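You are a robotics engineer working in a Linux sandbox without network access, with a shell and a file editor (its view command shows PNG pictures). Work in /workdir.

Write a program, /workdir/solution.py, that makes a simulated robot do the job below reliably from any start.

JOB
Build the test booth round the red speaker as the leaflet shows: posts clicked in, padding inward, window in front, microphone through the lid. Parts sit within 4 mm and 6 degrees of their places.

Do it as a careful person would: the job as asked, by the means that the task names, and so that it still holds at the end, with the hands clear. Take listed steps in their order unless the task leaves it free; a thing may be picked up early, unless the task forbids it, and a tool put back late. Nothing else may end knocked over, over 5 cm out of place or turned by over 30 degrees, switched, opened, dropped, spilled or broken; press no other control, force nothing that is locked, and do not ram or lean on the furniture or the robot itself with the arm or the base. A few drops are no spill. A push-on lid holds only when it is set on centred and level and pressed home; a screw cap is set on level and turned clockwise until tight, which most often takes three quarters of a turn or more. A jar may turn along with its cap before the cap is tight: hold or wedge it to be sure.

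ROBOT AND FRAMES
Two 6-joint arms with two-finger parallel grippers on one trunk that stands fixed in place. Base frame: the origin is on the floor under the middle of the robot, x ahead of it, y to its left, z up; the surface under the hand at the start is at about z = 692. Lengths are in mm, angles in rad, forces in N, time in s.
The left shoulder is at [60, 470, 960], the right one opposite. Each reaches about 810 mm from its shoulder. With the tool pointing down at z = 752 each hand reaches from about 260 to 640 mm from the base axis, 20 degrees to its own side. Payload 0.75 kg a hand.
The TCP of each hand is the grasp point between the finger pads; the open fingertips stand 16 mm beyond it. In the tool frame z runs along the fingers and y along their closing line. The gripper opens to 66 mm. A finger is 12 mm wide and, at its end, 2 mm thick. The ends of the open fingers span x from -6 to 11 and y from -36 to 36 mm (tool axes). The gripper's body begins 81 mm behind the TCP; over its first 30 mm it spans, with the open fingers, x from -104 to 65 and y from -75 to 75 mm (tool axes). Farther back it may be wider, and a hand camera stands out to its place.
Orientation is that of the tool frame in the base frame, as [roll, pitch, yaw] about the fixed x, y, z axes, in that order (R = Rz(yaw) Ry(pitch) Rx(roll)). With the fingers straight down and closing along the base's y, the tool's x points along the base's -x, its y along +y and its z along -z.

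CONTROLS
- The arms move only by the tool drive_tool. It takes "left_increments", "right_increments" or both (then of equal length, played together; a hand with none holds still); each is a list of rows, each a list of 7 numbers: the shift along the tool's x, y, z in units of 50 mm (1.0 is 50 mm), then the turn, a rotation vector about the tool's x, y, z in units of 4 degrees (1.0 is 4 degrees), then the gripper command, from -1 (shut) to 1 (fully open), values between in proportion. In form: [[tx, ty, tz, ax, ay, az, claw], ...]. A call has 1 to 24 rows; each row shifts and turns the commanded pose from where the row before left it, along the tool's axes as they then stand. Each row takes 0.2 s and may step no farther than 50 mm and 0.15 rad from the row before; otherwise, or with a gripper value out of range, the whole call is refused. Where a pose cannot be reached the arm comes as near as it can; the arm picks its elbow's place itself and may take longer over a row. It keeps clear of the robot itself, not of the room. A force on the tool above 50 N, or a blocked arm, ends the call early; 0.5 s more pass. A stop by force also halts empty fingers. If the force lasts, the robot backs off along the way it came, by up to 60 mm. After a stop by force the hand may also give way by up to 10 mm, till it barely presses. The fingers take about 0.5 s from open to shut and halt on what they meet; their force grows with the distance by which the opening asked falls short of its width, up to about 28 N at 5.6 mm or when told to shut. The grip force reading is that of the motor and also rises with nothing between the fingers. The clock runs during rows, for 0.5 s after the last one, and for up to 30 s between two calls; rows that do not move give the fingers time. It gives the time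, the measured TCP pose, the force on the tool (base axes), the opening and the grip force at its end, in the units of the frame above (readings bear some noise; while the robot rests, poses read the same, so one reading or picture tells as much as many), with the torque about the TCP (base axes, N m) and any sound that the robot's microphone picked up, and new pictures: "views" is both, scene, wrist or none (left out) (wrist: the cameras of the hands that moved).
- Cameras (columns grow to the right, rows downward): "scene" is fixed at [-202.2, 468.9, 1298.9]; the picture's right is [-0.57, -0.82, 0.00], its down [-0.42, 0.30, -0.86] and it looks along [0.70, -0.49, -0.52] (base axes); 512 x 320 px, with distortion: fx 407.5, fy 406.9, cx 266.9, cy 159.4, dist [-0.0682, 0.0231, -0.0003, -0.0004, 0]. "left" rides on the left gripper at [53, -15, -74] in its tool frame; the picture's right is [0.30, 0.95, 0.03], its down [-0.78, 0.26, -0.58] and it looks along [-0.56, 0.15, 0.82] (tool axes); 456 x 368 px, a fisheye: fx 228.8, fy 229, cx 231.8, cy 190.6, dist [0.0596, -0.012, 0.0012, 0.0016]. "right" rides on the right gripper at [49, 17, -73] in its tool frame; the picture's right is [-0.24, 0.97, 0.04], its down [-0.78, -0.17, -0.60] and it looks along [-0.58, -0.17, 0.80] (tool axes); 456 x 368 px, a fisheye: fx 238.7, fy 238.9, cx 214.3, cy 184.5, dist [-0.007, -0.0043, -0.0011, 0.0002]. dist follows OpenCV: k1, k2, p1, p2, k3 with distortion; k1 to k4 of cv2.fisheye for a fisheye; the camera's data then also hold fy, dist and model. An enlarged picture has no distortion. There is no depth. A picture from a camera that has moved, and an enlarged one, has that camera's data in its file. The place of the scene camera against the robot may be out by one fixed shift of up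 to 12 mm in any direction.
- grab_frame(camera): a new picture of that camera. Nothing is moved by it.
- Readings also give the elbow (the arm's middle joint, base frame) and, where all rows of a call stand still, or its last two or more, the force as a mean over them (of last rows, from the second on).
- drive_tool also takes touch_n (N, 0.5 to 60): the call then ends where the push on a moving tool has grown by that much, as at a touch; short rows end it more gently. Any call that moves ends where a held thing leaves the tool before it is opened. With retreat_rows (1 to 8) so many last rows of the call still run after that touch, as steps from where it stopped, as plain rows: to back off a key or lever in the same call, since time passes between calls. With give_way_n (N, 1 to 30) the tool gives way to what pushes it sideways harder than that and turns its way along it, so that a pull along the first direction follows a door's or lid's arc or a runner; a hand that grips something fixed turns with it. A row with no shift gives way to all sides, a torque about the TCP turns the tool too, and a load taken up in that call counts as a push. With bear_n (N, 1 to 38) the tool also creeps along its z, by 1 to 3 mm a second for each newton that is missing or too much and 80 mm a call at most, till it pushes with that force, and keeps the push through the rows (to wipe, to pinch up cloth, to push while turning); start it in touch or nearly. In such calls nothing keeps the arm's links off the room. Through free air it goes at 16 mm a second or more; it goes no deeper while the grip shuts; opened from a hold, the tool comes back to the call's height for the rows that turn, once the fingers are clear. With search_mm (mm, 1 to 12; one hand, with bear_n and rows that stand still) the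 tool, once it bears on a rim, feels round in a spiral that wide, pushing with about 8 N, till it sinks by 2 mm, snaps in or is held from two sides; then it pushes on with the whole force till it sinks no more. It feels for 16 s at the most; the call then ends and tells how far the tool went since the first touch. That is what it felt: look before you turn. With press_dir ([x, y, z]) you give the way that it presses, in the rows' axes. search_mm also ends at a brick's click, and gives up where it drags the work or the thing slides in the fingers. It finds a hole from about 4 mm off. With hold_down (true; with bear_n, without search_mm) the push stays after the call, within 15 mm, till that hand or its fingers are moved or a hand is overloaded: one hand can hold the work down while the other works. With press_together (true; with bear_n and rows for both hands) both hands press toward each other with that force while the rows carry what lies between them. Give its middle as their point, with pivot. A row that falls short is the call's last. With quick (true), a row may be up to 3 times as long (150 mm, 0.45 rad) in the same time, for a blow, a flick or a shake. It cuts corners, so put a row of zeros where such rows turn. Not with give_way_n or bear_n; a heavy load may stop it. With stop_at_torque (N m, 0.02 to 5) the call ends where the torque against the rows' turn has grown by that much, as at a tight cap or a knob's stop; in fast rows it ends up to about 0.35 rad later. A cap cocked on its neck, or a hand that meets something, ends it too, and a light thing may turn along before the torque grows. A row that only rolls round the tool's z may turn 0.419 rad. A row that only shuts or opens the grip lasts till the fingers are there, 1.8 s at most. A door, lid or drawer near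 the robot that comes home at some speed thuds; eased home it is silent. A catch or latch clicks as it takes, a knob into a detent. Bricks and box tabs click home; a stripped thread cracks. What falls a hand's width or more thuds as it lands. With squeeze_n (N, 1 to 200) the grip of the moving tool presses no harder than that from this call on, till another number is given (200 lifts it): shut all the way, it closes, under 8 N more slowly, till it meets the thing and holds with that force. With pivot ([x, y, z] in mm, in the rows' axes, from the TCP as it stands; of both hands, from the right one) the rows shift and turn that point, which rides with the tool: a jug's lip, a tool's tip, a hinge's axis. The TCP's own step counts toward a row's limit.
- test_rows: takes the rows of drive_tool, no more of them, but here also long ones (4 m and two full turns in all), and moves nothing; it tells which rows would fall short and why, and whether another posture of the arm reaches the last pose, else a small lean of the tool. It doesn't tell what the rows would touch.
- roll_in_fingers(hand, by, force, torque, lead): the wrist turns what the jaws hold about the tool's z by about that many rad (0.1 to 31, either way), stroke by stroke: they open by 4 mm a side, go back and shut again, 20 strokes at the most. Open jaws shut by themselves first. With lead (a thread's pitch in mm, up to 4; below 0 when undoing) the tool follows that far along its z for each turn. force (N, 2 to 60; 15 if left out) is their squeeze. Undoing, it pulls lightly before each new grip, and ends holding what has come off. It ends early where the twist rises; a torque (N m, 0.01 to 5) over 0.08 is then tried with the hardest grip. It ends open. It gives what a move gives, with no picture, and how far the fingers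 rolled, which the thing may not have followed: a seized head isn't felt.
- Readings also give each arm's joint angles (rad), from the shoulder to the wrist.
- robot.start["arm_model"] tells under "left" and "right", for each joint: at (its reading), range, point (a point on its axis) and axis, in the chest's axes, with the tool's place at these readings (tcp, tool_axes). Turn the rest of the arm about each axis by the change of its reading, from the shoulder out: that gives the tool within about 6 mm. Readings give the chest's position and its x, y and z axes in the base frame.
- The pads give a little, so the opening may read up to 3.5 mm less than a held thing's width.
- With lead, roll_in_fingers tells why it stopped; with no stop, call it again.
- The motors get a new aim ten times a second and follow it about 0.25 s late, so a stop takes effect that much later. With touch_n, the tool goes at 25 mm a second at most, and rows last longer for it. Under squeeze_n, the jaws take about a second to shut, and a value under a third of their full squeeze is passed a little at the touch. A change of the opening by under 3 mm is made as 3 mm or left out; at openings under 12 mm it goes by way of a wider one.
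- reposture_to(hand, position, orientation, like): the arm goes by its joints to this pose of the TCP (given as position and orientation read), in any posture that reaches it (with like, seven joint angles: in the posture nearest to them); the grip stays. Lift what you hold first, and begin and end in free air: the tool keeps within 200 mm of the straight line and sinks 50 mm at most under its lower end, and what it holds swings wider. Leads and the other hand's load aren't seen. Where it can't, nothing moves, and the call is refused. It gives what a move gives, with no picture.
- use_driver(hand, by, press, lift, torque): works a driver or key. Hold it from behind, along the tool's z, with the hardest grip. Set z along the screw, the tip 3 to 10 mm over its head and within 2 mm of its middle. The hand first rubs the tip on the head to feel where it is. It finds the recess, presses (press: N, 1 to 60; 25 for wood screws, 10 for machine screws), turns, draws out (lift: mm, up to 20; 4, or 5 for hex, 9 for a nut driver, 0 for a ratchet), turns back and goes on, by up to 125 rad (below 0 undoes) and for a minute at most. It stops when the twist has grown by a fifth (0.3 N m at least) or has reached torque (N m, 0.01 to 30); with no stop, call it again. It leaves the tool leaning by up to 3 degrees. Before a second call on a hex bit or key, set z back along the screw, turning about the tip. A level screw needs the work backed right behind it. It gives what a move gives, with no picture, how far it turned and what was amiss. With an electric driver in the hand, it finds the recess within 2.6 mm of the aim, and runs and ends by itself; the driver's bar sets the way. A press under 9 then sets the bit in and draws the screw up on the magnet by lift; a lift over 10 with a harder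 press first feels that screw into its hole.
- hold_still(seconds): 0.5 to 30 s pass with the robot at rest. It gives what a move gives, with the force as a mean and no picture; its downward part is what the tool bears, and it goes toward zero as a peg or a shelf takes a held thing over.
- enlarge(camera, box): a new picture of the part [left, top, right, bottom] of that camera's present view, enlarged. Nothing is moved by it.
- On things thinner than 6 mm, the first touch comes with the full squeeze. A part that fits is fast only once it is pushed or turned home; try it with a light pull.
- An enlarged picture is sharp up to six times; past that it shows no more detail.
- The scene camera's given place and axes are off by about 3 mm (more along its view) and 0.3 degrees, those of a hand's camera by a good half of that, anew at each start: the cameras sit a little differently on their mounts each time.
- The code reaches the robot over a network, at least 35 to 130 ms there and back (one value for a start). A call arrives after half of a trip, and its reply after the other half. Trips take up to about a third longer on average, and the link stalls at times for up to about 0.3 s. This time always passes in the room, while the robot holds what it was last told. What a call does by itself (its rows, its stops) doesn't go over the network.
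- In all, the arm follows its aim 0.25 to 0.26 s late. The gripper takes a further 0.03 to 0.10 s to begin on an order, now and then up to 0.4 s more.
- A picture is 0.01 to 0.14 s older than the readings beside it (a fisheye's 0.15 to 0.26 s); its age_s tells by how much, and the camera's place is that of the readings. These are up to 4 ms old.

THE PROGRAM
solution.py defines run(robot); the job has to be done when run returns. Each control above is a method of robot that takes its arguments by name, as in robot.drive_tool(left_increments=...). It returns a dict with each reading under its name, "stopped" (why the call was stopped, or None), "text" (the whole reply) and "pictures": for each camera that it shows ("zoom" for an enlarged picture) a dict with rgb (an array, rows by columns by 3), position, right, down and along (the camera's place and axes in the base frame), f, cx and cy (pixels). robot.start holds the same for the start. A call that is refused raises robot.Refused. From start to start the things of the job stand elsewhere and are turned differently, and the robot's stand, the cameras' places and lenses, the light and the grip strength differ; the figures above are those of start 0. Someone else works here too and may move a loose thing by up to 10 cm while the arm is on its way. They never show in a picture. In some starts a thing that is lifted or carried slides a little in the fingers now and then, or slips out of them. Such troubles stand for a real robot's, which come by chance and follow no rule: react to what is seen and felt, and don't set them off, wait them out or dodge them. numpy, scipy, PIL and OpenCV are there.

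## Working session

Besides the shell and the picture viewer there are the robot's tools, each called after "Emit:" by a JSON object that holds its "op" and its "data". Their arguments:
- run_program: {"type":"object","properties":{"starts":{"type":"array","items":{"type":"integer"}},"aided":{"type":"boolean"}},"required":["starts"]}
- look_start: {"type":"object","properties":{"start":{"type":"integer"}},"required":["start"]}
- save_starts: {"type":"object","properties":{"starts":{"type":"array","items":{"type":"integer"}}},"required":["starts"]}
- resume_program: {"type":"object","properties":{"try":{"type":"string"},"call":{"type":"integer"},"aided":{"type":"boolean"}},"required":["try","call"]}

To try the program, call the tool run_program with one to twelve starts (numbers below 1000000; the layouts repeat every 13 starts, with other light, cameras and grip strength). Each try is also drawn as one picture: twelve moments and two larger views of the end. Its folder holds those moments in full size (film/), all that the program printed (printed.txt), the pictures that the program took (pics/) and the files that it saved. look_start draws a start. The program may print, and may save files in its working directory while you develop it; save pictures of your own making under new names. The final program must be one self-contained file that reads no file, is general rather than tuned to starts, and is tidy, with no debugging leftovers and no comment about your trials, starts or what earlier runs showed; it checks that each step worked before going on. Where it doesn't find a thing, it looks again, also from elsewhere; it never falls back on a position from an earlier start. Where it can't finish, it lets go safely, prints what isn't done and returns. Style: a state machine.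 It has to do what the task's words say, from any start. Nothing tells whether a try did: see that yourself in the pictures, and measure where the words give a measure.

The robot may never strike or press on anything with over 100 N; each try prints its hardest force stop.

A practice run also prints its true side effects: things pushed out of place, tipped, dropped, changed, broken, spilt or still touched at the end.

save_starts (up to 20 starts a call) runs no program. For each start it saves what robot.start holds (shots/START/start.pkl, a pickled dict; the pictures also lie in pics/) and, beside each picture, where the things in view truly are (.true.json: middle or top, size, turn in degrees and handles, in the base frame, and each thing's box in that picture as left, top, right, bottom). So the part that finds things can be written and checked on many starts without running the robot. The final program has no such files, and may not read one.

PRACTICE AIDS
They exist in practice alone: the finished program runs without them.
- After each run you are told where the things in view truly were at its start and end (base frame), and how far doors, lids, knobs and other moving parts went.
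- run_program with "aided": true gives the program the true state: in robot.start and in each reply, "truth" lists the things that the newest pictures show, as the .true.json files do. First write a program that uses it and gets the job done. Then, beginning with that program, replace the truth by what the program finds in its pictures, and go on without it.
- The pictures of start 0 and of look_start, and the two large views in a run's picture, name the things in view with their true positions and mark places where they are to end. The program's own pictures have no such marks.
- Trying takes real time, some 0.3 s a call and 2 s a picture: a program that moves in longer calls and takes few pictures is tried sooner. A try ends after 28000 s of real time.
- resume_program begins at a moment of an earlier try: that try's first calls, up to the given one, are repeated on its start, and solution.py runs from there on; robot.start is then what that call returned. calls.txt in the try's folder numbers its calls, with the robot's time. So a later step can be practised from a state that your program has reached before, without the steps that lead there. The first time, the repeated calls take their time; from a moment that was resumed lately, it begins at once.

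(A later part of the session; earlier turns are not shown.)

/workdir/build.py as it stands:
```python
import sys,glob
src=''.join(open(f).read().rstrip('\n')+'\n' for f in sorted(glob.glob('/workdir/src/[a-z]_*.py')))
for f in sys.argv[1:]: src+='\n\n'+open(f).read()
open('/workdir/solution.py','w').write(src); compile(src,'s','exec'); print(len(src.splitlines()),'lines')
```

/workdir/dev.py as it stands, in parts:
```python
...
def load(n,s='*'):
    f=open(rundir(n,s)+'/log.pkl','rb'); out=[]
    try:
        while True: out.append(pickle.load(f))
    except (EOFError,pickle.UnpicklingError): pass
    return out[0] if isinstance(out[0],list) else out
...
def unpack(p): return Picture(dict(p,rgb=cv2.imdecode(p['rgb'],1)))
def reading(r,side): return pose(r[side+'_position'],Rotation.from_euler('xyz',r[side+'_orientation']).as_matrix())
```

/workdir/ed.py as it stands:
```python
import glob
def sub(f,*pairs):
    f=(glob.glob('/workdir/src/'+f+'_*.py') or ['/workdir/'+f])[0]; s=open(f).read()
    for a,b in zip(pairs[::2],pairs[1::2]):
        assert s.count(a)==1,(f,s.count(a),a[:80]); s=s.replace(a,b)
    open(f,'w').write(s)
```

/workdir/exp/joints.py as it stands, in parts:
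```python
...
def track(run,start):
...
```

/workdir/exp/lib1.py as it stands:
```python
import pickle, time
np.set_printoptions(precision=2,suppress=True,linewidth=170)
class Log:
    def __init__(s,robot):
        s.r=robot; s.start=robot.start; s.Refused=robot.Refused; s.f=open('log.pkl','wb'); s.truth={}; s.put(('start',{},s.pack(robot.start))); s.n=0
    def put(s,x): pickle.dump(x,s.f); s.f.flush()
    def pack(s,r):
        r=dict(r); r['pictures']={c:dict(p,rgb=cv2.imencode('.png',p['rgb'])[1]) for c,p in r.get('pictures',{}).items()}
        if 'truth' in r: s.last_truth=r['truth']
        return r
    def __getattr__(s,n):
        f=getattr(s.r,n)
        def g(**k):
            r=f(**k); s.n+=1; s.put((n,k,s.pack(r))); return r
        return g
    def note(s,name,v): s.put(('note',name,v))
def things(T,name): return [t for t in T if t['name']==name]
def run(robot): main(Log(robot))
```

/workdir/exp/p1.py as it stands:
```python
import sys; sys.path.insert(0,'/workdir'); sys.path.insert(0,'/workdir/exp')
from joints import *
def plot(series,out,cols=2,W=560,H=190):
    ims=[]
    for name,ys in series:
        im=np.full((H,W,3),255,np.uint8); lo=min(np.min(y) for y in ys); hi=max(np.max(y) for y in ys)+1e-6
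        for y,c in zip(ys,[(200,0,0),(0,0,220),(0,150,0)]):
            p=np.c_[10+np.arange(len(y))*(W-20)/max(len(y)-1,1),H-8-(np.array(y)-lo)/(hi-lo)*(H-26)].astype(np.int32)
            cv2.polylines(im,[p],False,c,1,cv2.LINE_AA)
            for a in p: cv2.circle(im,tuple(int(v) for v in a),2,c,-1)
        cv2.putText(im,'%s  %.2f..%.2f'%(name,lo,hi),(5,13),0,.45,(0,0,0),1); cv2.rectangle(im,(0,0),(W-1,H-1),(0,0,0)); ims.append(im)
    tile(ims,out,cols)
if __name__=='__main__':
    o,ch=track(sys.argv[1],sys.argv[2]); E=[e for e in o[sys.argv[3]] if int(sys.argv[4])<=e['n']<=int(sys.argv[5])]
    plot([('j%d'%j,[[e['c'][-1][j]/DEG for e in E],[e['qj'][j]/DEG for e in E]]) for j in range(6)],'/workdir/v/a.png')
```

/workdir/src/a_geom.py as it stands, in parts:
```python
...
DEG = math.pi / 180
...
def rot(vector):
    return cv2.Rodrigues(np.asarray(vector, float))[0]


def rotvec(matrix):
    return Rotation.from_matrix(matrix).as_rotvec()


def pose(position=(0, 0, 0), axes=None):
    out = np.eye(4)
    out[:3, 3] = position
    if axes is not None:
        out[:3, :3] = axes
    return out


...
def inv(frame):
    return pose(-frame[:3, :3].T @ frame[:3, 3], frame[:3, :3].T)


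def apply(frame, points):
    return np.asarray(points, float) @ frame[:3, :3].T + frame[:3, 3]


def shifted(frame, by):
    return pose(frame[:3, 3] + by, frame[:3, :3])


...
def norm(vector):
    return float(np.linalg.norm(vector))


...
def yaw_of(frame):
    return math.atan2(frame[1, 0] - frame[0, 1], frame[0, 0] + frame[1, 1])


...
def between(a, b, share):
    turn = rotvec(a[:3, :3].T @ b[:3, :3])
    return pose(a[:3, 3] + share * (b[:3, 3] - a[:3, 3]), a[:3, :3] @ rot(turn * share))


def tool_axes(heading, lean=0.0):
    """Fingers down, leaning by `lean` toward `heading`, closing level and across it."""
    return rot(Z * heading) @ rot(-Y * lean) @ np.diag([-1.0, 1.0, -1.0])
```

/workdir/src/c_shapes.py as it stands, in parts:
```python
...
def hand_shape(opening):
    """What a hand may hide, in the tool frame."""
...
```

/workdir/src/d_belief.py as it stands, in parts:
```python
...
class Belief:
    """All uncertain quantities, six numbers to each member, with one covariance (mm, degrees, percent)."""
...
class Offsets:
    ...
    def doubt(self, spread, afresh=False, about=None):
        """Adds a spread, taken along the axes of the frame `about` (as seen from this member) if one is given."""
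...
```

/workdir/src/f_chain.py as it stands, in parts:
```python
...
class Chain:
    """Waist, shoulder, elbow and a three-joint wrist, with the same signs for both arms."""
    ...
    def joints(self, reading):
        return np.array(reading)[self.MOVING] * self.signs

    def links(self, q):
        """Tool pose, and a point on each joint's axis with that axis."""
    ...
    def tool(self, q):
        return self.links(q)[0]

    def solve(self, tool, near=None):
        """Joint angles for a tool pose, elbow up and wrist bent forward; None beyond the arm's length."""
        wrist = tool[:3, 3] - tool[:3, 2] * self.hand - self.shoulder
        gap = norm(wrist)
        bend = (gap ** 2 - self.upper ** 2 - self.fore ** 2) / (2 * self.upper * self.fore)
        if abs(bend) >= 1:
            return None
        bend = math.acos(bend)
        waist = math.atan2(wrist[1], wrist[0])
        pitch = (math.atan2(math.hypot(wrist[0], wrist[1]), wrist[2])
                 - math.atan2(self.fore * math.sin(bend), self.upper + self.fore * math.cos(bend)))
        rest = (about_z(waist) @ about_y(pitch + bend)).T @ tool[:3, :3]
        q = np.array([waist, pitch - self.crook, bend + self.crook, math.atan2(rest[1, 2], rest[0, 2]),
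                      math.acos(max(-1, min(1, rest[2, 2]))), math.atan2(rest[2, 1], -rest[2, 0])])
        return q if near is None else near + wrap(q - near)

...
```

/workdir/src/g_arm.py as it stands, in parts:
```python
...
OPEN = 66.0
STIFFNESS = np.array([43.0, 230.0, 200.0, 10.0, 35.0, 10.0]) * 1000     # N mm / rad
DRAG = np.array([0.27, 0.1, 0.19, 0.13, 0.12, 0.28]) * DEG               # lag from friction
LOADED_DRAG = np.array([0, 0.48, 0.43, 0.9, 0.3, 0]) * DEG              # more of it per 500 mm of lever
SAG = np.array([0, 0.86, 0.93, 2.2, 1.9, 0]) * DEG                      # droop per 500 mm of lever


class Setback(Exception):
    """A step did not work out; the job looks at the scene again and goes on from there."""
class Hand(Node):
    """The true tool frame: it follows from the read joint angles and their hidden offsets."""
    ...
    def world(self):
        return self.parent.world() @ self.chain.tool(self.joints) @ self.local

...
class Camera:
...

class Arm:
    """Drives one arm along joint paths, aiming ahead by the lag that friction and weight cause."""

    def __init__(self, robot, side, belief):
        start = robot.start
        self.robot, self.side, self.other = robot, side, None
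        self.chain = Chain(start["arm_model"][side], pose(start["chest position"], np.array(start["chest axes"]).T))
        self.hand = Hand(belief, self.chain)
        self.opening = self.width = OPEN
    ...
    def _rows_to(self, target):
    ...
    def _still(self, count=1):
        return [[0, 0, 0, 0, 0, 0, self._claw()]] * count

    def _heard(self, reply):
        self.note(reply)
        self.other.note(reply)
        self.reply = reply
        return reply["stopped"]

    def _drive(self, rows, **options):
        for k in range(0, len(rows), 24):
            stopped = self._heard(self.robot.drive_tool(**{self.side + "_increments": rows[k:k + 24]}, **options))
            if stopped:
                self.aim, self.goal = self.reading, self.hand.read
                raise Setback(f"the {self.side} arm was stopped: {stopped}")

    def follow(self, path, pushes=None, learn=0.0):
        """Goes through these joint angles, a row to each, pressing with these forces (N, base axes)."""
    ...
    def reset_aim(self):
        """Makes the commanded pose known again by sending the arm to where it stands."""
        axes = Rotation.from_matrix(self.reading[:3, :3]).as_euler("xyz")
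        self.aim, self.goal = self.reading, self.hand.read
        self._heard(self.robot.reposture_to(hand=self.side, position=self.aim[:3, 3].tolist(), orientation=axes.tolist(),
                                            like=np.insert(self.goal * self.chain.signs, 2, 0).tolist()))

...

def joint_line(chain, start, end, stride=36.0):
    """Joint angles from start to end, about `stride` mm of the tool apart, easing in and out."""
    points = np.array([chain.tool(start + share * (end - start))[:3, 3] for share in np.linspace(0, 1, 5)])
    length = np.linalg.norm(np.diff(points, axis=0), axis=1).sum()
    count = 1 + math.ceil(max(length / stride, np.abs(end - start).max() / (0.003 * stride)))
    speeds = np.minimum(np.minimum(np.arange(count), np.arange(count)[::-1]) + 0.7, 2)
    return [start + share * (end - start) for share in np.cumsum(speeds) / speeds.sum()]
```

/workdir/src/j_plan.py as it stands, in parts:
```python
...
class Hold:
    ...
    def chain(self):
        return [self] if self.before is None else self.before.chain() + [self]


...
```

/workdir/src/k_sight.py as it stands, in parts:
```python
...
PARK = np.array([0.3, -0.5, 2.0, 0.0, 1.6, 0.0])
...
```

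View /workdir/v/a.png

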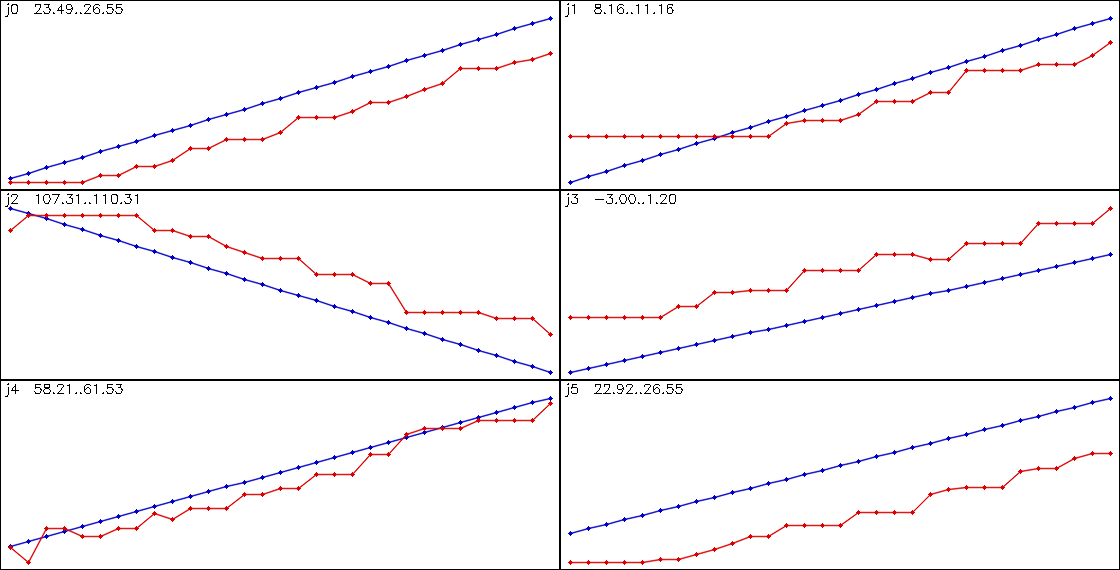

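```bash
cd /workdir && cat > exp/e9.py <<'E'
def main(robot):
    B=Belief(); L,A=Arm(robot,'left',B),Arm(robot,'right',B); L.other,A.other=A,L
    A.reset_aim(); ch=A.chain
    q0=ch.solve(pose([420,-250,980],tool_axes(20*DEG,10*DEG))); A.follow(joint_line(ch,A.goal,q0))
    sg=np.array([1,1,-1,1,1,1])*DEG
    def rep(q):
        T=ch.tool(q); A.aim=T
        A._heard(robot.reposture_to(hand='right',position=T[:3,3].tolist(),orientation=Rotation.from_matrix(T[:3,:3]).as_euler('xyz').tolist(),like=np.insert(q*ch.signs,2,0).tolist()))
    def rec(tag,c): robot.note(tag,(c,A.hand.read,ch.joints(A.reply['right_joint angles']),A.reply['time'],A.reading))
    rep(q0-3*sg)
    for i in range(30): c=q0+(-3+.1*i)*sg; rep(c); rec('rep',c)
    for i in range(20): c=q0+(-.1*i)*sg; rep(c); rec('rep',c)
    for i in range(8):
        rep(q0-2*sg); rep(q0); rec('again',q0)
    for i in range(25):
        A._drive(A._rows_to(ch.tool(q0+sg*.002*(i+1)))); rec('tiny',q0)
    rep(q0)
    for i in range(6):
        A._drive(A._still(1),bear_n=2); rec('bear',q0); print(A.reading[:3,3],A.reply['time'],A.reply['text'].split('\n')[-1][:100])
        if A.reading[2,3]<900: break
E
python3 build.py exp/lib1.py exp/e9.py
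```

```text
1434 lines
```

Emit:
{"op": "run_program", "data": {"starts": [0]}}

```text
start 0: the program ran to its end; ended at 79 s after 101 calls; force stops 0; side effects: none; picture: runs/012_start0/film.png
truly, at the start (base frame, mm): booth base middle [424.0, -31.0, 704.0], turned -170.0 degrees; sample block middle [378.0, -322.0, 706.0], turned 102.0 degrees; red speaker middle [362.0, -248.0, 722.0], turned 171.0 degrees; clear window middle [304.0, 230.0, 743.0], turned 102.0 degrees; padded wall middle [355.0, 241.0, 743.0], turned -78.0 degrees; padded wall middle [412.0, 253.0, 743.0], turned -78.0 degrees; padded wall middle [470.0, 266.0, 743.0], turned -78.0 degrees; booth lid middle [495.0, -302.0, 716.0], turned -159.0 degrees; measuring microphone middle [383.0, -389.0, 745.0], turned 94.0 degrees; corner post middle [327.0, 121.0, 759.0], turned 109.0 degrees; corner post middle [385.0, 133.0, 759.0], turned 102.0 degrees; corner post middle [443.0, 146.0, 759.0], turned -169.0 degrees; corner post middle [500.0, 158.0, 759.0], turned 102.0 degrees; wall rack middle [400.0, 205.0, 705.0], turned -78.0 degrees; lid board middle [462.0, -308.0, 709.0], turned -78.0 degrees
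truly, at the end (base frame, mm): booth base middle [424.0, -31.0, 704.0], turned -170.0 degrees; sample block middle [378.0, -322.0, 706.0], turned 102.0 degrees; red speaker middle [362.0, -248.0, 722.0], turned 171.0 degrees; clear window middle [304.0, 230.0, 743.0], turned 102.0 degrees; padded wall middle [355.0, 241.0, 743.0], turned -78.0 degrees; padded wall middle [412.0, 253.0, 743.0], turned -78.0 degrees; padded wall middle [470.0, 266.0, 743.0], turned -78.0 degrees; booth lid middle [495.0, -302.0, 716.0], turned -159.0 degrees; measuring microphone middle [383.0, -389.0, 745.0], turned 94.0 degrees; corner post middle [327.0, 121.0, 759.0], turned 109.0 degrees; corner post middle [385.0, 133.0, 759.0], turned 102.0 degrees; corner post middle [443.0, 146.0, 759.0], turned -169.0 degrees; corner post middle [500.0, 158.0, 759.0], turned 102.0 degrees; lid board middle [462.0, -308.0, 709.0], turned -78.0 degrees; wall rack middle [400.0, 205.0, 705.0], turned -78.0 degrees; test booth leaflet middle [691.0, -40.0, 813.0], turned -79.0 degrees
[ 417.2 -254.5  971.1] 75.6 chest axes: [[1.0, 0.0, 0.0], [0.0, 1.0, 0.0], [0.0, 0.0, 1.0]]
[ 417.6 -254.3  970.9] 76.3 chest axes: [[1.0, 0.0, 0.0], [0.0, 1.0, 0.0], [0.0, 0.0, 1.0]]
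[ 417.6 -254.3  970.9] 77.1 chest axes: [[1.0, 0.0, 0.0], [0.0, 1.0, 0.0], [0.0, 0.0, 1.0]]
[ 418.6 -253.6  971.3] 77.9 chest axes: [[1.0, 0.0, 0.0], [0.0, 1.0, 0.0], [0.0, 0.0, 1.0]]
[ 418.8 -253.3  969.8] 78.6 chest axes: [[1.0, 0.0, 0.0], [0.0, 1.0, 0.0], [0.0, 0.0, 1.0]]
[ 419.4 -252.7  969.2] 79.4 chest axes: [[1.0, 0.0, 0.0], [0.0, 1.0, 0.0], [0.0, 0.0, 1.0]]
```

```bash
cd /workdir && rm -f v/a.png; cat > exp/p2.py <<'E'
import sys; sys.path.insert(0,'/workdir'); sys.path.insert(0,'/workdir/exp')
from p1 import *
log=load(12,0); N=lambda t:[v for n,k,v in log if n=='note' and k==t]
E=N('rep'); plot([('j%d'%j,[[e[0][j]/DEG for e in E],[e[2][j]/DEG for e in E]]) for j in range(6)],'/workdir/v/a.png')
print(np.diff([e[3] for e in E])[:6])
for t in('again','tiny'):
    print(t)
    for e in N(t)[::1 if t=='again' else 2]: print((e[2]-e[0])/DEG,e[4][:3,3])
E
python3 exp/p2.py
```

```text
[0.8 0.7 0.8 0.8 0.7 0.8]
again
[-0.23  0.1   1.24 -0.18 -0.33 -0.08] [ 417.  -254.4  971.9]
[-0.23  0.33  0.95 -0.18  0.07 -0.19] [ 417.2 -254.2  972. ]
[-0.23  0.39  0.72 -0.18  0.3  -0.31] [ 417.6 -254.5  972.5]
[-0.12  0.1   1.35 -0.24 -0.39 -0.19] [ 417.1 -254.4  972.1]
[-0.23  0.22  1.24 -0.24 -0.22 -0.31] [ 417.3 -254.7  971.9]
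[-0.23  0.22  1.13 -0.18 -0.33 -0.19] [ 417.2 -254.2  971.7]
[-0.23  0.1   1.24 -0.24 -0.22 -0.19] [ 417.2 -254.9  972.4]
[-0.23  0.1   1.24 -0.18 -0.22 -0.31] [ 417.1 -254.8  972.2]
tiny
[-0.23  0.33  1.07 -0.06  0.01 -0.19] [ 417.2 -254.4  972.1]
[-0.23  0.33  1.07 -0.06  0.01 -0.19] [ 417.2 -254.4  972.1]
[-0.23  0.33  1.07 -0.06  0.01 -0.19] [ 417.2 -254.4  972.1]
[-0.23  0.33  1.07 -0.06  0.01 -0.19] [ 417.2 -254.4  972.1]
[-0.23  0.33  1.07 -0.06  0.01 -0.19] [ 417.2 -254.4  972.1]
[-0.23  0.33  1.07 -0.06  0.01 -0.19] [ 417.3 -254.4  972.1]
[-0.23  0.33  1.07 -0.06  0.01 -0.19] [ 417.3 -254.4  972.1]
[-0.23  0.33  1.07 -0.06  0.01 -0.19] [ 417.3 -254.4  972.1]
[-0.23  0.33  1.07 -0.06  0.01 -0.19] [ 417.3 -254.4  972.1]
[-0.23  0.33  1.07 -0.06  0.01 -0.19] [ 417.3 -254.4  972.1]
[-0.23  0.33  1.07 -0.06  0.01 -0.19] [ 417.3 -254.4  972.1]
[-0.23  0.33  1.07 -0.06  0.01 -0.19] [ 417.3 -254.4  972.1]
[-0.23  0.33  1.07 -0.06  0.01 -0.19] [ 417.3 -254.4  972.1]
```

View /workdir/v/a.png

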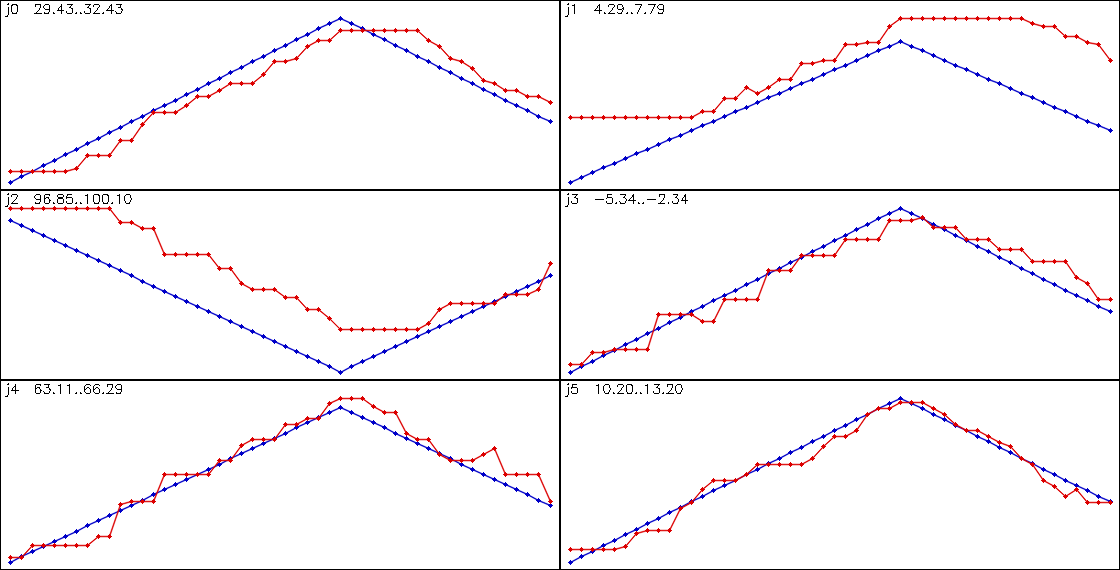

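```bash
cd /workdir && cat > exp/e9.py <<'E'
def main(robot):
    B=Belief(); L,A=Arm(robot,'left',B),Arm(robot,'right',B); L.other,A.other=A,L
    A.reset_aim(); ch=A.chain
    q0=ch.solve(pose([420,-250,1000],tool_axes(20*DEG,10*DEG))); A.follow(joint_line(ch,A.goal,q0))
    sg=np.array([1,1,-1,1,1,1])*DEG
    def rep(q):
        T=ch.tool(q); A.aim=T
        A._heard(robot.reposture_to(hand='right',position=T[:3,3].tolist(),orientation=Rotation.from_matrix(T[:3,:3]).as_euler('xyz').tolist(),like=np.insert(q*ch.signs,2,0).tolist()))
    def rows(qs): A._drive([r for q in qs for r in A._rows_to(ch.tool(q))])
    def rec(tag,c): robot.note(tag,(c,A.hand.read,ch.joints(A.reply['right_joint angles']),A.reply['time'],A.reading,ch.tool(c)))
    for i in range(20): rep(q0-2*sg); rep(q0); rec('rep',q0)
    for i in range(12): rep(q0-12*sg); rep(q0); rec('repfar',q0)
    for i in range(20): rows([q0-2*sg]); rows([q0]); rec('row',q0)
    for i in range(20): rep(q0-2*sg); rows([q0]); rec('reprow',q0)
    for st in (.005,.01,.02,.04,.08):
        rep(q0-4*sg); c=q0-2*sg; rep(c)
        for i in range(12):
            rows([c+sg*st*(k+1) for k in range(24)]); c=c+sg*st*24; rec('s%g'%st,c)
E
python3 build.py exp/lib1.py exp/e9.py
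```

```text
1432 lines
```

Emit:
{"op": "run_program", "data": {"starts": [0]}}

```text
start 0: the program ran to its end; ended at 453 s after 216 calls; force stops 0; side effects: none; picture: runs/013_start0/film.png
truly, at the start (base frame, mm): booth base middle [424.0, -31.0, 704.0], turned -170.0 degrees; sample block middle [378.0, -322.0, 706.0], turned 102.0 degrees; red speaker middle [362.0, -248.0, 722.0], turned 171.0 degrees; clear window middle [304.0, 230.0, 743.0], turned 102.0 degrees; padded wall middle [355.0, 241.0, 743.0], turned -78.0 degrees; padded wall middle [412.0, 253.0, 743.0], turned -78.0 degrees; padded wall middle [470.0, 266.0, 743.0], turned -78.0 degrees; booth lid middle [495.0, -302.0, 716.0], turned -159.0 degrees; measuring microphone middle [383.0, -389.0, 745.0], turned 94.0 degrees; corner post middle [327.0, 121.0, 759.0], turned 109.0 degrees; corner post middle [385.0, 133.0, 759.0], turned 102.0 degrees; corner post middle [443.0, 146.0, 759.0], turned -169.0 degrees; corner post middle [500.0, 158.0, 759.0], turned 102.0 degrees; wall rack middle [400.0, 205.0, 705.0], turned -78.0 degrees; lid board middle [462.0, -308.0, 709.0], turned -78.0 degrees
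truly, at the end (base frame, mm): booth base middle [424.0, -31.0, 704.0], turned -170.0 degrees; sample block middle [378.0, -322.0, 706.0], turned 102.0 degrees; red speaker middle [362.0, -248.0, 722.0], turned 171.0 degrees; clear window middle [304.0, 230.0, 743.0], turned 102.0 degrees; padded wall middle [355.0, 241.0, 743.0], turned -78.0 degrees; padded wall middle [412.0, 253.0, 743.0], turned -78.0 degrees; padded wall middle [470.0, 266.0, 743.0], turned -78.0 degrees; booth lid middle [495.0, -302.0, 716.0], turned -159.0 degrees; measuring microphone middle [383.0, -389.0, 745.0], turned 94.0 degrees; corner post middle [327.0, 121.0, 759.0], turned 109.0 degrees; corner post middle [385.0, 133.0, 759.0], turned 102.0 degrees; corner post middle [443.0, 146.0, 759.0], turned -169.0 degrees; corner post middle [500.0, 158.0, 759.0], turned 102.0 degrees; wall rack middle [400.0, 205.0, 705.0], turned -78.0 degrees; lid board middle [462.0, -308.0, 709.0], turned -78.0 degrees; test booth leaflet middle [691.0, -40.0, 813.0], turned -79.0 degrees
```

```bash
cd /workdir && cat > exp/p2.py <<'E'
import sys; sys.path.insert(0,'/workdir'); sys.path.insert(0,'/workdir/exp')
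from p1 import *
log=load(13,0); N=lambda t:[v for n,k,v in log if n=='note' and k==t]
for t in dict.fromkeys(k for n,k,v in log if n=='note'):
    D=np.array([np.r_[e[4][:3,3]-e[5][:3,3],rotvec(e[4][:3,:3]@e[5][:3,:3].T)/DEG] for e in N(t)])
    J=np.array([(e[2]-e[0])/DEG for e in N(t)])
    print(t,'sd',D.std(0),'diff',np.diff(D,axis=0).std(0)/1.41,'joints',J.mean(0),J.std(0))
    print('   x',D[:,0]); print('   y',D[:,1])
E
python3 exp/p2.py
```

```text
rep sd [0.21 0.24 0.24 0.1  0.13 0.06] diff [0.19 0.23 0.24 0.09 0.11 0.06] joints [-0.3   0.17  1.16 -0.07 -0.17 -0.27] [0.09 0.09 0.12 0.15 0.16 0.13]
   x [-2.5 -2.2 -2.4 -2.3 -2.1 -2.4 -2.3 -2.4 -2.3 -2.1 -2.2 -2.8 -2.6 -2.4 -2.2 -2.2 -2.3 -2.2 -2.2 -2.9]
   y [-4.6 -4.1 -4.2 -5.  -4.4 -4.  -4.3 -4.5 -4.2 -4.7 -4.7 -4.7 -4.7 -4.6 -4.5 -4.5 -4.5 -4.4 -4.4 -4.3]
repfar sd [0.27 0.25 0.19 0.09 0.11 0.11] diff [0.24 0.27 0.19 0.09 0.05 0.12] joints [-0.07  0.14  1.19 -0.25 -0.15 -0.37] [0.08 0.09 0.12 0.12 0.12 0.1 ]
   x [-3.3 -2.6 -3.  -2.7 -2.9 -3.4 -3.2 -3.  -3.  -3.1 -3.5 -3.4]
   y [-3.9 -4.  -3.2 -3.6 -3.4 -3.5 -3.6 -3.1 -3.7 -3.6 -3.4 -3.6]
row sd [1.2  1.25 1.12 0.08 0.1  0.07] diff [0.69 0.76 0.66 0.08 0.11 0.06] joints [-0.16  0.09  1.04 -0.14  0.04 -0.16] [0.16 0.28 0.39 0.08 0.28 0.17]
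   x [-3.9 -3.2 -3.6 -3.5 -2.6 -1.9 -0.4 -1.8 -2.4 -1.8 -0.9 -3.2 -3.7 -4.1 -3.8 -5.3 -4.6 -4.  -2.9 -2.4]
   y [-6.  -6.  -5.7 -3.3 -2.7 -3.2 -4.3 -2.6 -1.9 -3.3 -4.7 -5.4 -3.6 -4.7 -4.4 -3.7 -3.  -3.3 -3.1 -1.7]
reprow sd [0.9  0.96 0.83 0.09 0.11 0.07] diff [0.85 0.92 0.76 0.08 0.11 0.05] joints [-0.19  0.1   1.15 -0.2  -0.11 -0.21] [0.16 0.16 0.21 0.11 0.16 0.15]
   x [-2.5 -1.3 -4.1 -4.7 -3.  -2.8 -1.7 -2.8 -2.  -1.8 -3.1 -2.8 -3.9 -1.9 -2.7 -3.8 -2.8 -3.2 -1.9 -1.5]
   y [-4.  -4.9 -2.8 -4.4 -4.1 -3.2 -4.5 -6.  -5.7 -4.8 -5.7 -4.2 -3.7 -2.7 -4.  -3.4 -4.8 -3.  -5.  -3.2]
s0.005 sd [1.24 3.66 0.93 0.51 0.2  0.12] diff [0.48 0.2  0.3  0.11 0.14 0.06] joints [ 1.05  1.03 -0.27 -0.78  1.37  1.18] [0.69 0.44 0.75 0.42 0.8  0.66]
   x [-2.68 -2.84 -3.3  -3.65 -4.69 -5.04 -4.67 -5.81 -5.44 -4.96 -6.59 -6.2 ]
   y [-2.75 -2.04 -0.64  0.57  1.07  2.48  3.49  4.3   5.41  6.72  7.93  8.74]
s0.01 sd [0.65 0.61 1.94 0.1  0.16 0.34] diff [0.44 0.64 0.47 0.11 0.16 0.1 ] joints [-0.43  0.08  0.64  0.02  0.36 -0.93] [0.12 0.1  0.28 0.15 0.31 0.45]
   x [-2.44 -1.85 -2.54 -1.71 -1.86 -1.7  -1.83 -1.53 -1.73 -1.5  -1.56  0.2 ]
   y [-4.04 -4.53 -4.62 -5.2  -4.38 -5.66 -4.64 -5.21 -5.58 -4.85 -4.11 -6.07]
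s0.02 sd [2.54 0.94 3.08 0.28 0.22 0.21] diff [0.51 0.66 0.68 0.13 0.2  0.1 ] joints [-0.81  0.03  0.16  0.22  0.57 -0.43] [0.38 0.26 0.67 0.22 0.42 0.19]
   x [-1.95 -1.61 -2.   -0.83 -0.5  -0.1  -0.23  0.9   1.89  4.25  4.57  5.56]
   y [-4.03 -3.9  -6.16 -6.11 -5.35 -6.47 -5.67 -6.67 -5.64 -6.39 -6.73 -6.74]
s0.04 sd [1.34 2.44 0.96 0.21 0.24 0.14] diff [0.71 0.56 0.55 0.09 0.16 0.1 ] joints [-0.82  0.32  1.07 -0.09  0.01 -0.82] [0.24 0.27 0.37 0.2  0.21 0.35]
   x [-1.41 -1.03  0.8   0.3   0.65 -0.84 -0.38  0.83  0.68  0.67  2.9   3.15]
   y [ -3.2   -4.81  -5.37  -7.07  -7.89  -8.04  -8.7   -9.06 -10.21 -10.55 -11.55 -10.23]
s0.08 sd [1.42 0.99 0.62 0.13 0.24 0.11] diff [0.71 0.7  0.77 0.09 0.11 0.12] joints [-0.12  0.46  0.92 -0.25 -0.23  0.04] [0.13 0.15 0.26 0.11 0.19 0.18]
   x [-2.93 -2.6  -2.54 -1.57 -0.93 -2.05 -0.46  0.97  0.1  -0.82 -0.16  1.82]
   y [-3.11 -2.47 -1.64 -2.26 -3.75 -4.63 -5.23 -3.69 -2.84 -3.93 -4.19 -2.89]
```

```bash
cd /workdir && cp -r src old/src_011
cat > exp/p3.py <<'E'
import sys; sys.path.insert(0,'/workdir'); sys.path.insert(0,'/workdir/exp')
from p1 import *
for run,st in((11,0),(11,9)):
  o,ch=track(run,st)
  for s in o:
    D=np.array([(e['q']-e['qj'])/DEG for e in o[s]]); print(s,D.mean(0),D.std(0))
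  log=load(run,st); last=log[0][2]; M={'left':[],'right':[]}
  for n,k,r in log[1:]:
    if n in('drive_tool','reposture_to'): last=r
    if n=='enlarge':
        s=k['camera']; p=unpack(r['pictures']['zoom']); M[s].append((inv(ch[s].tool(ch[s].joints(last[s+'_joint angles'])))@p.frame,inv(reading(last,s))@p.frame)); keys=list(r)
  for s in M:
    for i in(0,1):
        D=np.array([np.r_[m[i][:3,3],rotvec(M[s][0][0][:3,:3].T@m[i][:3,:3])/DEG] for m in M[s]]); print(s,'cam vs',['joints','pose'][i],np.median(D,0),np.round(1.48*np.median(np.abs(D-np.median(D,0)),0),3),D.std(0))
print(keys)
log=load(13,0); t=[(n,r['time']) for n,k,r in log if n=='reposture_to']; print(np.diff([x[1] for x in t])[[3,4,5,44,45,46]])
E
python3 exp/p3.py
```

```text
left [ 0.02  0.03 -0.05 -0.01  0.01 -0.03] [0.05 0.06 0.08 0.07 0.09 0.08]
right [-0.02  0.01 -0.02  0.01 -0.    0.03] [0.05 0.05 0.07 0.07 0.08 0.08]
left cam vs joints [ 53.95 -15.53 -73.65  -0.03   0.01  -0.03] [0.36 0.4  0.29 0.08 0.07 0.07] [0.35 0.36 0.33 0.08 0.07 0.08]
left cam vs pose [ 53.94 -15.63 -73.66   0.02  -0.01  -0.01] [0.22 0.14 0.1  0.05 0.07 0.05] [0.18 0.16 0.16 0.07 0.06 0.07]
right cam vs joints [ 47.99  15.63 -73.75   0.01  -0.05  -0.09] [0.27 0.38 0.35 0.08 0.07 0.05] [0.32 0.35 0.31 0.08 0.07 0.07]
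right cam vs pose [ 48.16  15.84 -73.74   0.07  -0.05  -0.11] [0.11 0.2  0.16 0.08 0.07 0.09] [0.13 0.17 0.15 0.07 0.06 0.08]
left [ 0.01 -0.05  0.05  0.02 -0.02 -0.05] [0.04 0.05 0.1  0.07 0.09 0.08]
right [ 0.02 -0.01 -0.03 -0.01  0.05  0.08] [0.04 0.04 0.06 0.08 0.07 0.08]
left cam vs joints [ 44.08 -17.81 -68.44  -0.01  -0.1    0.11] [0.18 0.15 0.17 0.01 0.02 0.07] [0.21 0.22 0.27 0.03 0.04 0.05]
left cam vs pose [ 43.96 -17.81 -68.38   0.01  -0.09   0.11] [0.15 0.07 0.02 0.03 0.03 0.01] [0.13 0.08 0.11 0.03 0.04 0.03]
right cam vs joints [ 46.81   7.07 -75.1    0.04   0.03   0.04] [0.2  0.3  0.39 0.05 0.06 0.05] [0.24 0.25 0.34 0.05 0.05 0.05]
right cam vs pose [ 46.87   7.05 -74.99   0.08   0.06   0.01] [0.1  0.24 0.19 0.07 0.04 0.03] [0.16 0.19 0.19 0.05 0.04 0.04]
['stopped', 'text', '2.20 times; it has an f, cx and cy of its own', 'truth', 'pictures']
[0.7 0.8 0.8 1.  1.  1. ]
```

```bash
cd /workdir && python3 - <<'E'
s=open('src/g_arm.py').read()
head=s[:s.index('class Arm:')]; tail=s[s.index('def joint_line'):]
head=head.replace('''DRAG = np.array([0.27, 0.1, 0.19, 0.13, 0.12, 0.28]) * DEG               # lag from friction
LOADED_DRAG = np.array([0, 0.48, 0.43, 0.9, 0.3, 0]) * DEG              # more of it per 500 mm of lever
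SAG = np.array([0, 0.86, 0.93, 2.2, 1.9, 0]) * DEG                      # droop per 500 mm of lever
''','')
mid='''class Lag:
    """Learns by how many degrees the joints trail their aim, from their weight and their friction."""

    # Rows: offset, droop per 500 mm of lever, drag against the way a joint moves, more drag per lever.
    USUAL = np.array([[0, 0, 0, 0, 0, 0], [0, 0.86, 0.93, 2.2, 1.9, 0],
                      [0.27, 0.1, 0.19, 0.13, 0.12, 0.28], [0, 0.48, 0.43, 0.9, 0.3, 0]])
    SPREAD = 0.1 + 0.3 * USUAL
    DRIFT = np.array([[0.12, 0.15, 0.15, 0.3, 0.2, 0.2], [0] * 6, [0.02, 0.05, 0.05, 0.05, 0.04, 0.03], [0] * 6])

    def __init__(self, chain):
        self.chain, self.gains, self.covariance = chain, self.USUAL.ravel(), np.diag(self.SPREAD.ravel() ** 2)

    def _terms(self, joints, way):
        tool, points, axes = self.chain.links(joints)
        lever = np.cross(axes, tool[:3, 3] - 120 * tool[:3, 2] - points)[:, 2] / 500
        return np.hstack([np.diag(term) for term in (np.ones(6), lever, way, way * np.abs(lever))])

    def aim(self, joints, way):
        return joints + self._terms(joints, way) @ self.gains * DEG

    def forget(self, share):
        self.covariance = self.covariance + np.diag(self.DRIFT.ravel() ** 2) * share

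    def learn(self, aim, joints, way, scatter):
        """Takes in where the joints that moved (way = 1 or -1) came to rest; the tool scatters by so many mm."""
        back = np.linalg.pinv(self.chain.rates(joints) * (DEG, DEG, DEG, 1, 1, 1)).T * np.repeat((scatter, 0.11), 3)
        moved = np.abs(way) == 1
        terms, noise = self._terms(joints, way)[moved], back[moved] @ back[moved].T + 0.001 * np.eye(moved.sum())
        gain = self.covariance @ terms.T @ np.linalg.inv(terms @ self.covariance @ terms.T + noise)
        self.gains = self.gains + gain @ np.clip((aim - joints)[moved] / DEG - terms @ self.gains, -1.5, 1.5)
        self.covariance = self.covariance - gain @ terms @ self.covariance


class Arm:
    """Drives one arm by its joints, aiming ahead by their lag."""

    NEAR = 0.07 * DEG     # a joint this near to its goal is left to its friction

    def __init__(self, robot, side, belief):
        start = robot.start
        self.robot, self.side, self.other = robot, side, None
        self.chain = Chain(start["arm_model"][side], pose(start["chest position"], np.array(start["chest axes"]).T))
        self.hand, self.lag = Hand(belief, self.chain), Lag(self.chain)
        self.opening = self.width = OPEN
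        self.load, self.sounds = None, ""
        self.note(start)
        self.camera, self.aim = Camera(robot, side, belief, self), self.reading

    def note(self, reply):
        def value(name):
            return np.array(reply[f"{self.side}_{name}"], float)

        self.reading = pose(value("position"), Rotation.from_euler("xyz", value("orientation")).as_matrix())
        self.force, before = value("force"), self.hand.read
        self.hand.read = self.chain.joints(value("joint angles"))
        self.note_pose(self.reading)
        if abs(value("width") - self.width) > 0.8:
            self.hand.shape = hand_shape(float(value("width")))
        self.width = float(value("width"))
        moved = np.abs(self.hand.read - before).max()
        if moved > 0.25:
            self.hand.put(self.hand.parent, np.eye(4), (0.35, 0.35, 0.35, 0.1, 0.1, 0.1))
        elif moved > 0.004:
            self.hand.doubt(np.array([1, 1, 1, 0.3, 0.3, 0.3]) * (0.1 + moved))

    def note_pose(self, reading):
        joints = self.chain.solve(reading, self.hand.read)
        if joints is not None:
            self.hand.read = joints

    def joints_for(self, tool, near=None):
        return self.chain.solve(inv(self.hand.parent.world()) @ tool, near)

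    def room(self, joints):
        return -1.0 if joints is None else self.chain.room(joints - self.hand.offsets.local * DEG)

    def tool_at(self, joints):
        return self.hand.parent.world() @ self.chain.tool(joints)

    def _goal(self, tool):
        joints = self.joints_for(tool @ inv(self.hand.local), self.hand.joints)
        if self.room(joints) < -0.06:
            raise Setback(f"the {self.side} arm does not reach")
        return joints - self.hand.offsets.local * DEG

    def _row(self, step):
        return np.round([*step[:3, 3] / 50, *rotvec(step[:3, :3]) / (4 * DEG), 2 * self.opening / OPEN - 1], 3).tolist()

    def _call(self, control, **arguments):
        self.reply = reply = control(**arguments)
        self.note(reply)
        self.other.note(reply)
        self.sounds += str(reply.get("heard", ""))
        if reply["stopped"]:
            self.aim = self.reading
            raise Setback(f"the {self.side} arm was stopped: {reply['stopped']}")

    def _drive(self, aims, **options):
        """Plays rows through these joint angles and comes to rest."""
        rows = []
        for joints in aims:
            start, end = self.aim, self.chain.tool(joints)
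            count = math.ceil(stride_between(start, end, 330) / 47)
            for k in range(count):
                rows.append(self._row(inv(self.aim) @ between(start, end, (k + 1) / count)))
                self.aim = self.aim @ pose(np.multiply(rows[-1][:3], 50), rot(np.multiply(rows[-1][3:6], 4 * DEG)))
        rows += [self._row(np.eye(4))] * (1 if rows else 2)
        for k in range(0, len(rows), 24):
            self._call(self.robot.drive_tool, **{self.side + "_increments": rows[k:k + 24]}, **options)

    def _set(self, aim):
        """Goes straight to these joint angles, which is more exact than rows are."""
        tool = self.chain.tool(aim)
        try:
            self._call(self.robot.reposture_to, hand=self.side, position=tool[:3, 3].tolist(),
                       orientation=Rotation.from_matrix(tool[:3, :3]).as_euler("xyz").tolist(),
                       like=np.insert(aim * self.chain.signs, 2, 0).tolist())
            self.aim = tool
        except self.robot.Refused:
            self._drive([aim])

    def relax(self):
        """Aims the arm at where it stands, so that it presses on nothing."""
        self._set(self.lag.aim(self.hand.read, np.zeros(6)))

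    def follow(self, path):
        """Goes through free air along these joint angles."""
        aims, start, goal = [], self.hand.read, self.hand.read
        way = np.zeros(6)
        for joints in path:
            before, goal = goal, joints - self.hand.offsets.local * DEG
            way = np.clip(way + (goal - before) / (3 * self.NEAR), -1, 1)
            aims.append(self.lag.aim(goal, way))
        self._drive(aims)
        if np.abs((goal - self.hand.read) * (2, 2, 1.5, 1, 1, 1)).max() > 7 * DEG:
            raise Setback(f"the {self.side} arm fell short")
        self.lag.forget(min(1, 2 * np.abs(goal - start).max()))
        self.lag.learn(aims[-1], self.hand.read, way, 1.3)

    def step(self, tool, free=True):
        """A short, exact move to this pose of the tool; `free` if nothing is touched on it."""
        goal, before = self._goal(tool), self.hand.read
        way = np.clip((goal - before) / self.NEAR, -1, 1)
        aim = self.lag.aim(goal, way)
        self._set(aim)
        if free:
            moved = self.hand.read - before
            stuck = np.abs(moved) < self.NEAR
            self.lag.forget(0.05 + np.abs(moved).max())
            self.lag.learn(aim + stuck * way * self.NEAR, self.hand.read,
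                           np.where(np.abs(moved) > 3 * self.NEAR, np.sign(moved), way), 0.3)

    def press(self, tool, forces):
        """Holds this pose of the tool and pushes down with these forces, a row to each."""
        goal = self._goal(tool)
        rates = self.chain.rates(goal)
        way = np.clip(np.linalg.solve(rates.T, (0, 0, -2, 0, 0, 0)) / self.NEAR, -1, 1)
        self._drive([self.lag.aim(goal, way) - rates[:, 2] * force / STIFFNESS for force in forces])

    def grip(self, opening, **options):
        self.opening = float(np.clip(opening, 0, OPEN))
        self._drive([], **options)


'''
open('src/g_arm.py','w').write(head+mid+tail)
from ed import sub
sub('f','''    def solve(self''','''    def rates(self, q):
        """For each joint, the tool's shift and turn per rad."""
        tool, points, axes = self.links(q)
        return np.hstack([np.cross(axes, tool[:3, 3] - points), axes])

    def solve(self''')
sub('a','''def tool_axes(''','''def stride_between(a, b, lever):
    """The larger of the shift and of the turn at the end of a lever."""
    return max(norm(b[:3, 3] - a[:3, 3]), lever * norm(rotvec(a[:3, :3].T @ b[:3, :3])), 1e-6)


def tool_axes(''')
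E
cat > exp/e9.py <<'E'
def main(robot):
    B=Belief(); L,A=Arm(robot,'left',B),Arm(robot,'right',B); L.other,A.other=A,L
    A.relax(); L.relax(); ch=A.chain; rng=np.random.default_rng(2)
    L.follow(joint_line(L.chain,L.hand.read,PARK)); E=[]
    for k in range(16):
        while True:
            T=pose([rng.uniform(300,540),rng.uniform(-400,100),rng.uniform(1000,1030)],tool_axes(rng.uniform(-40,120)*DEG,rng.uniform(0,45)*DEG))
            if min(A.room(A.joints_for(shifted(T,Z*h))) for h in(-4,20))>0.02: break
        tip=apply(inv(T),T[:3,3]-90*Z)
        def err(h): return np.r_[apply(A.hand.world(),tip)-apply(T,tip)-Z*h,yaw_of(A.hand.world()@inv(T))/DEG]
        A.follow(joint_line(ch,A.hand.read,A.joints_for(shifted(T,Z*20)))); e=[err(20)]
        for h in (13,7,3,-4,9,3,-4,9,3,-4): A.step(shifted(T,Z*h),h>0); e.append(err(h))
        E.append(e)
    E=np.array(E); robot.note('E',E); print(np.sqrt((E**2).mean(0)).T); print(A.lag.gains.reshape(4,6))
E
python3 build.py exp/lib1.py exp/e9.py
```

```text
1482 lines
```

Emit:
{"op": "run_program", "data": {"starts": [0,9]}}

```text
start 0: the program ran to its end; ended at 182 s after 179 calls; force stops 0; side effects: none; picture: runs/014_start0/film.png
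truly, at the start (base frame, mm): booth base middle [424.0, -31.0, 704.0], turned -170.0 degrees; sample block middle [378.0, -322.0, 706.0], turned 102.0 degrees; red speaker middle [362.0, -248.0, 722.0], turned 171.0 degrees; clear window middle [304.0, 230.0, 743.0], turned 102.0 degrees; padded wall middle [355.0, 241.0, 743.0], turned -78.0 degrees; padded wall middle [412.0, 253.0, 743.0], turned -78.0 degrees; padded wall middle [470.0, 266.0, 743.0], turned -78.0 degrees; booth lid middle [495.0, -302.0, 716.0], turned -159.0 degrees; measuring microphone middle [383.0, -389.0, 745.0], turned 94.0 degrees; corner post middle [327.0, 121.0, 759.0], turned 109.0 degrees; corner post middle [385.0, 133.0, 759.0], turned 102.0 degrees; corner post middle [443.0, 146.0, 759.0], turned -169.0 degrees; corner post middle [500.0, 158.0, 759.0], turned 102.0 degrees; wall rack middle [400.0, 205.0, 705.0], turned -78.0 degrees; lid board middle [462.0, -308.0, 709.0], turned -78.0 degrees
truly, at the end (base frame, mm): booth base middle [424.0, -31.0, 704.0], turned -170.0 degrees; sample block middle [378.0, -322.0, 706.0], turned 102.0 degrees; red speaker middle [362.0, -248.0, 722.0], turned 171.0 degrees; clear window middle [304.0, 230.0, 743.0], turned 102.0 degrees; padded wall middle [355.0, 241.0, 743.0], turned -78.0 degrees; padded wall middle [412.0, 253.0, 743.0], turned -78.0 degrees; padded wall middle [470.0, 266.0, 743.0], turned -78.0 degrees; booth lid middle [495.0, -302.0, 716.0], turned -159.0 degrees; measuring microphone middle [383.0, -389.0, 745.0], turned 94.0 degrees; corner post middle [327.0, 121.0, 759.0], turned 109.0 degrees; corner post middle [385.0, 133.0, 759.0], turned 102.0 degrees; corner post middle [443.0, 146.0, 759.0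], turned -169.0 degrees; corner post middle [500.0, 158.0, 759.0], turned 102.0 degrees; lid board middle [462.0, -308.0, 709.0], turned -78.0 degrees; test booth leaflet middle [691.0, -40.0, 813.0], turned -79.0 degrees
[[1.17 1.09 0.48 0.42 0.5  0.75 0.39 0.43 0.42 0.58 0.59]
 [1.53 0.66 0.79 0.47 0.35 0.5  0.47 0.51 0.57 0.58 0.71]
 [1.01 1.02 0.59 0.68 0.61 1.02 1.34 0.53 0.97 1.04 0.8 ]
 [0.17 0.18 0.14 0.19 0.16 0.1  0.18 0.14 0.18 0.13 0.16]]
[[ 0.12  0.18 -0.02  0.03 -0.11 -0.06]
 [ 0.    1.33  0.87  2.15  1.75  0.  ]
 [ 0.37  0.21  0.16  0.03  0.03  0.24]
 [ 0.    0.53  0.41  0.97  0.31 -0.  ]]

start 9: the program ran to its end; ended at 189 s after 179 calls; force stops 0; side effects: none; picture: runs/014_start9/film.png
truly, at the start (base frame, mm): booth base middle [428.0, -227.0, 730.0], turned 170.0 degrees; sample block middle [385.0, -501.0, 733.0], turned -97.0 degrees; red speaker middle [392.0, -418.0, 748.0], turned -160.0 degrees; clear window middle [272.0, 34.0, 769.0], turned 105.0 degrees; padded wall middle [324.0, 48.0, 768.0], turned -75.0 degrees; padded wall middle [383.0, 64.0, 768.0], turned -75.0 degrees; padded wall middle [443.0, 80.0, 768.0], turned -75.0 degrees; booth lid middle [510.0, -537.0, 742.0], turned -22.0 degrees; measuring microphone middle [345.0, -594.0, 770.0], turned 153.0 degrees; corner post middle [302.0, -78.0, 784.0], turned 105.0 degrees; corner post middle [361.0, -62.0, 784.0], turned 105.0 degrees; corner post middle [421.0, -46.0, 784.0], turned -163.0 degrees; corner post middle [480.0, -30.0, 784.0], turned 21.0 degrees; wall rack middle [374.0, 13.0, 731.0], turned -75.0 degrees; test booth leaflet middle [674.0, -184.0, 840.0], turned -82.0 degrees; lid board middle [471.0, -520.0, 735.0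], turned -99.0 degrees
truly, at the end (base frame, mm): booth base middle [428.0, -227.0, 730.0], turned 170.0 degrees; sample block middle [385.0, -501.0, 733.0], turned -97.0 degrees; red speaker middle [392.0, -418.0, 748.0], turned -160.0 degrees; clear window middle [272.0, 34.0, 769.0], turned 105.0 degrees; padded wall middle [324.0, 48.0, 768.0], turned -75.0 degrees; padded wall middle [383.0, 64.0, 768.0], turned -75.0 degrees; padded wall middle [443.0, 80.0, 768.0], turned -75.0 degrees; booth lid middle [510.0, -537.0, 742.0], turned -22.0 degrees; measuring microphone middle [345.0, -594.0, 770.0], turned 153.0 degrees; corner post middle [302.0, -78.0, 784.0], turned 105.0 degrees; corner post middle [361.0, -62.0, 784.0], turned 105.0 degrees; corner post middle [421.0, -46.0, 784.0], turned -163.0 degrees; corner post middle [480.0, -30.0, 784.0], turned 21.0 degrees; test booth leaflet middle [674.0, -184.0, 840.0], turned -82.0 degrees; wall rack middle [374.0, 13.0, 731.0], turned -75.0 degrees; lid board middle [471.0, -520.0, 735.0], turned -99.0 degrees
[[1.04 0.69 0.49 0.66 0.36 0.65 0.45 0.45 0.51 0.54 0.44]
 [0.72 0.6  0.4  0.6  0.33 0.77 0.46 0.41 0.61 0.72 0.64]
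 [1.64 1.78 0.58 0.72 0.56 0.96 1.   0.73 1.04 2.07 1.27]
 [0.17 0.14 0.13 0.23 0.17 0.14 0.17 0.15 0.17 0.13 0.21]]
[[ 0.05  0.21 -0.01 -0.15  0.03  0.24]
 [ 0.    1.38  0.85  2.35  1.75 -0.  ]
 [ 0.28  0.05  0.28  0.04  0.02  0.29]
 [ 0.    0.68  0.41  0.87  0.26 -0.  ]]
```

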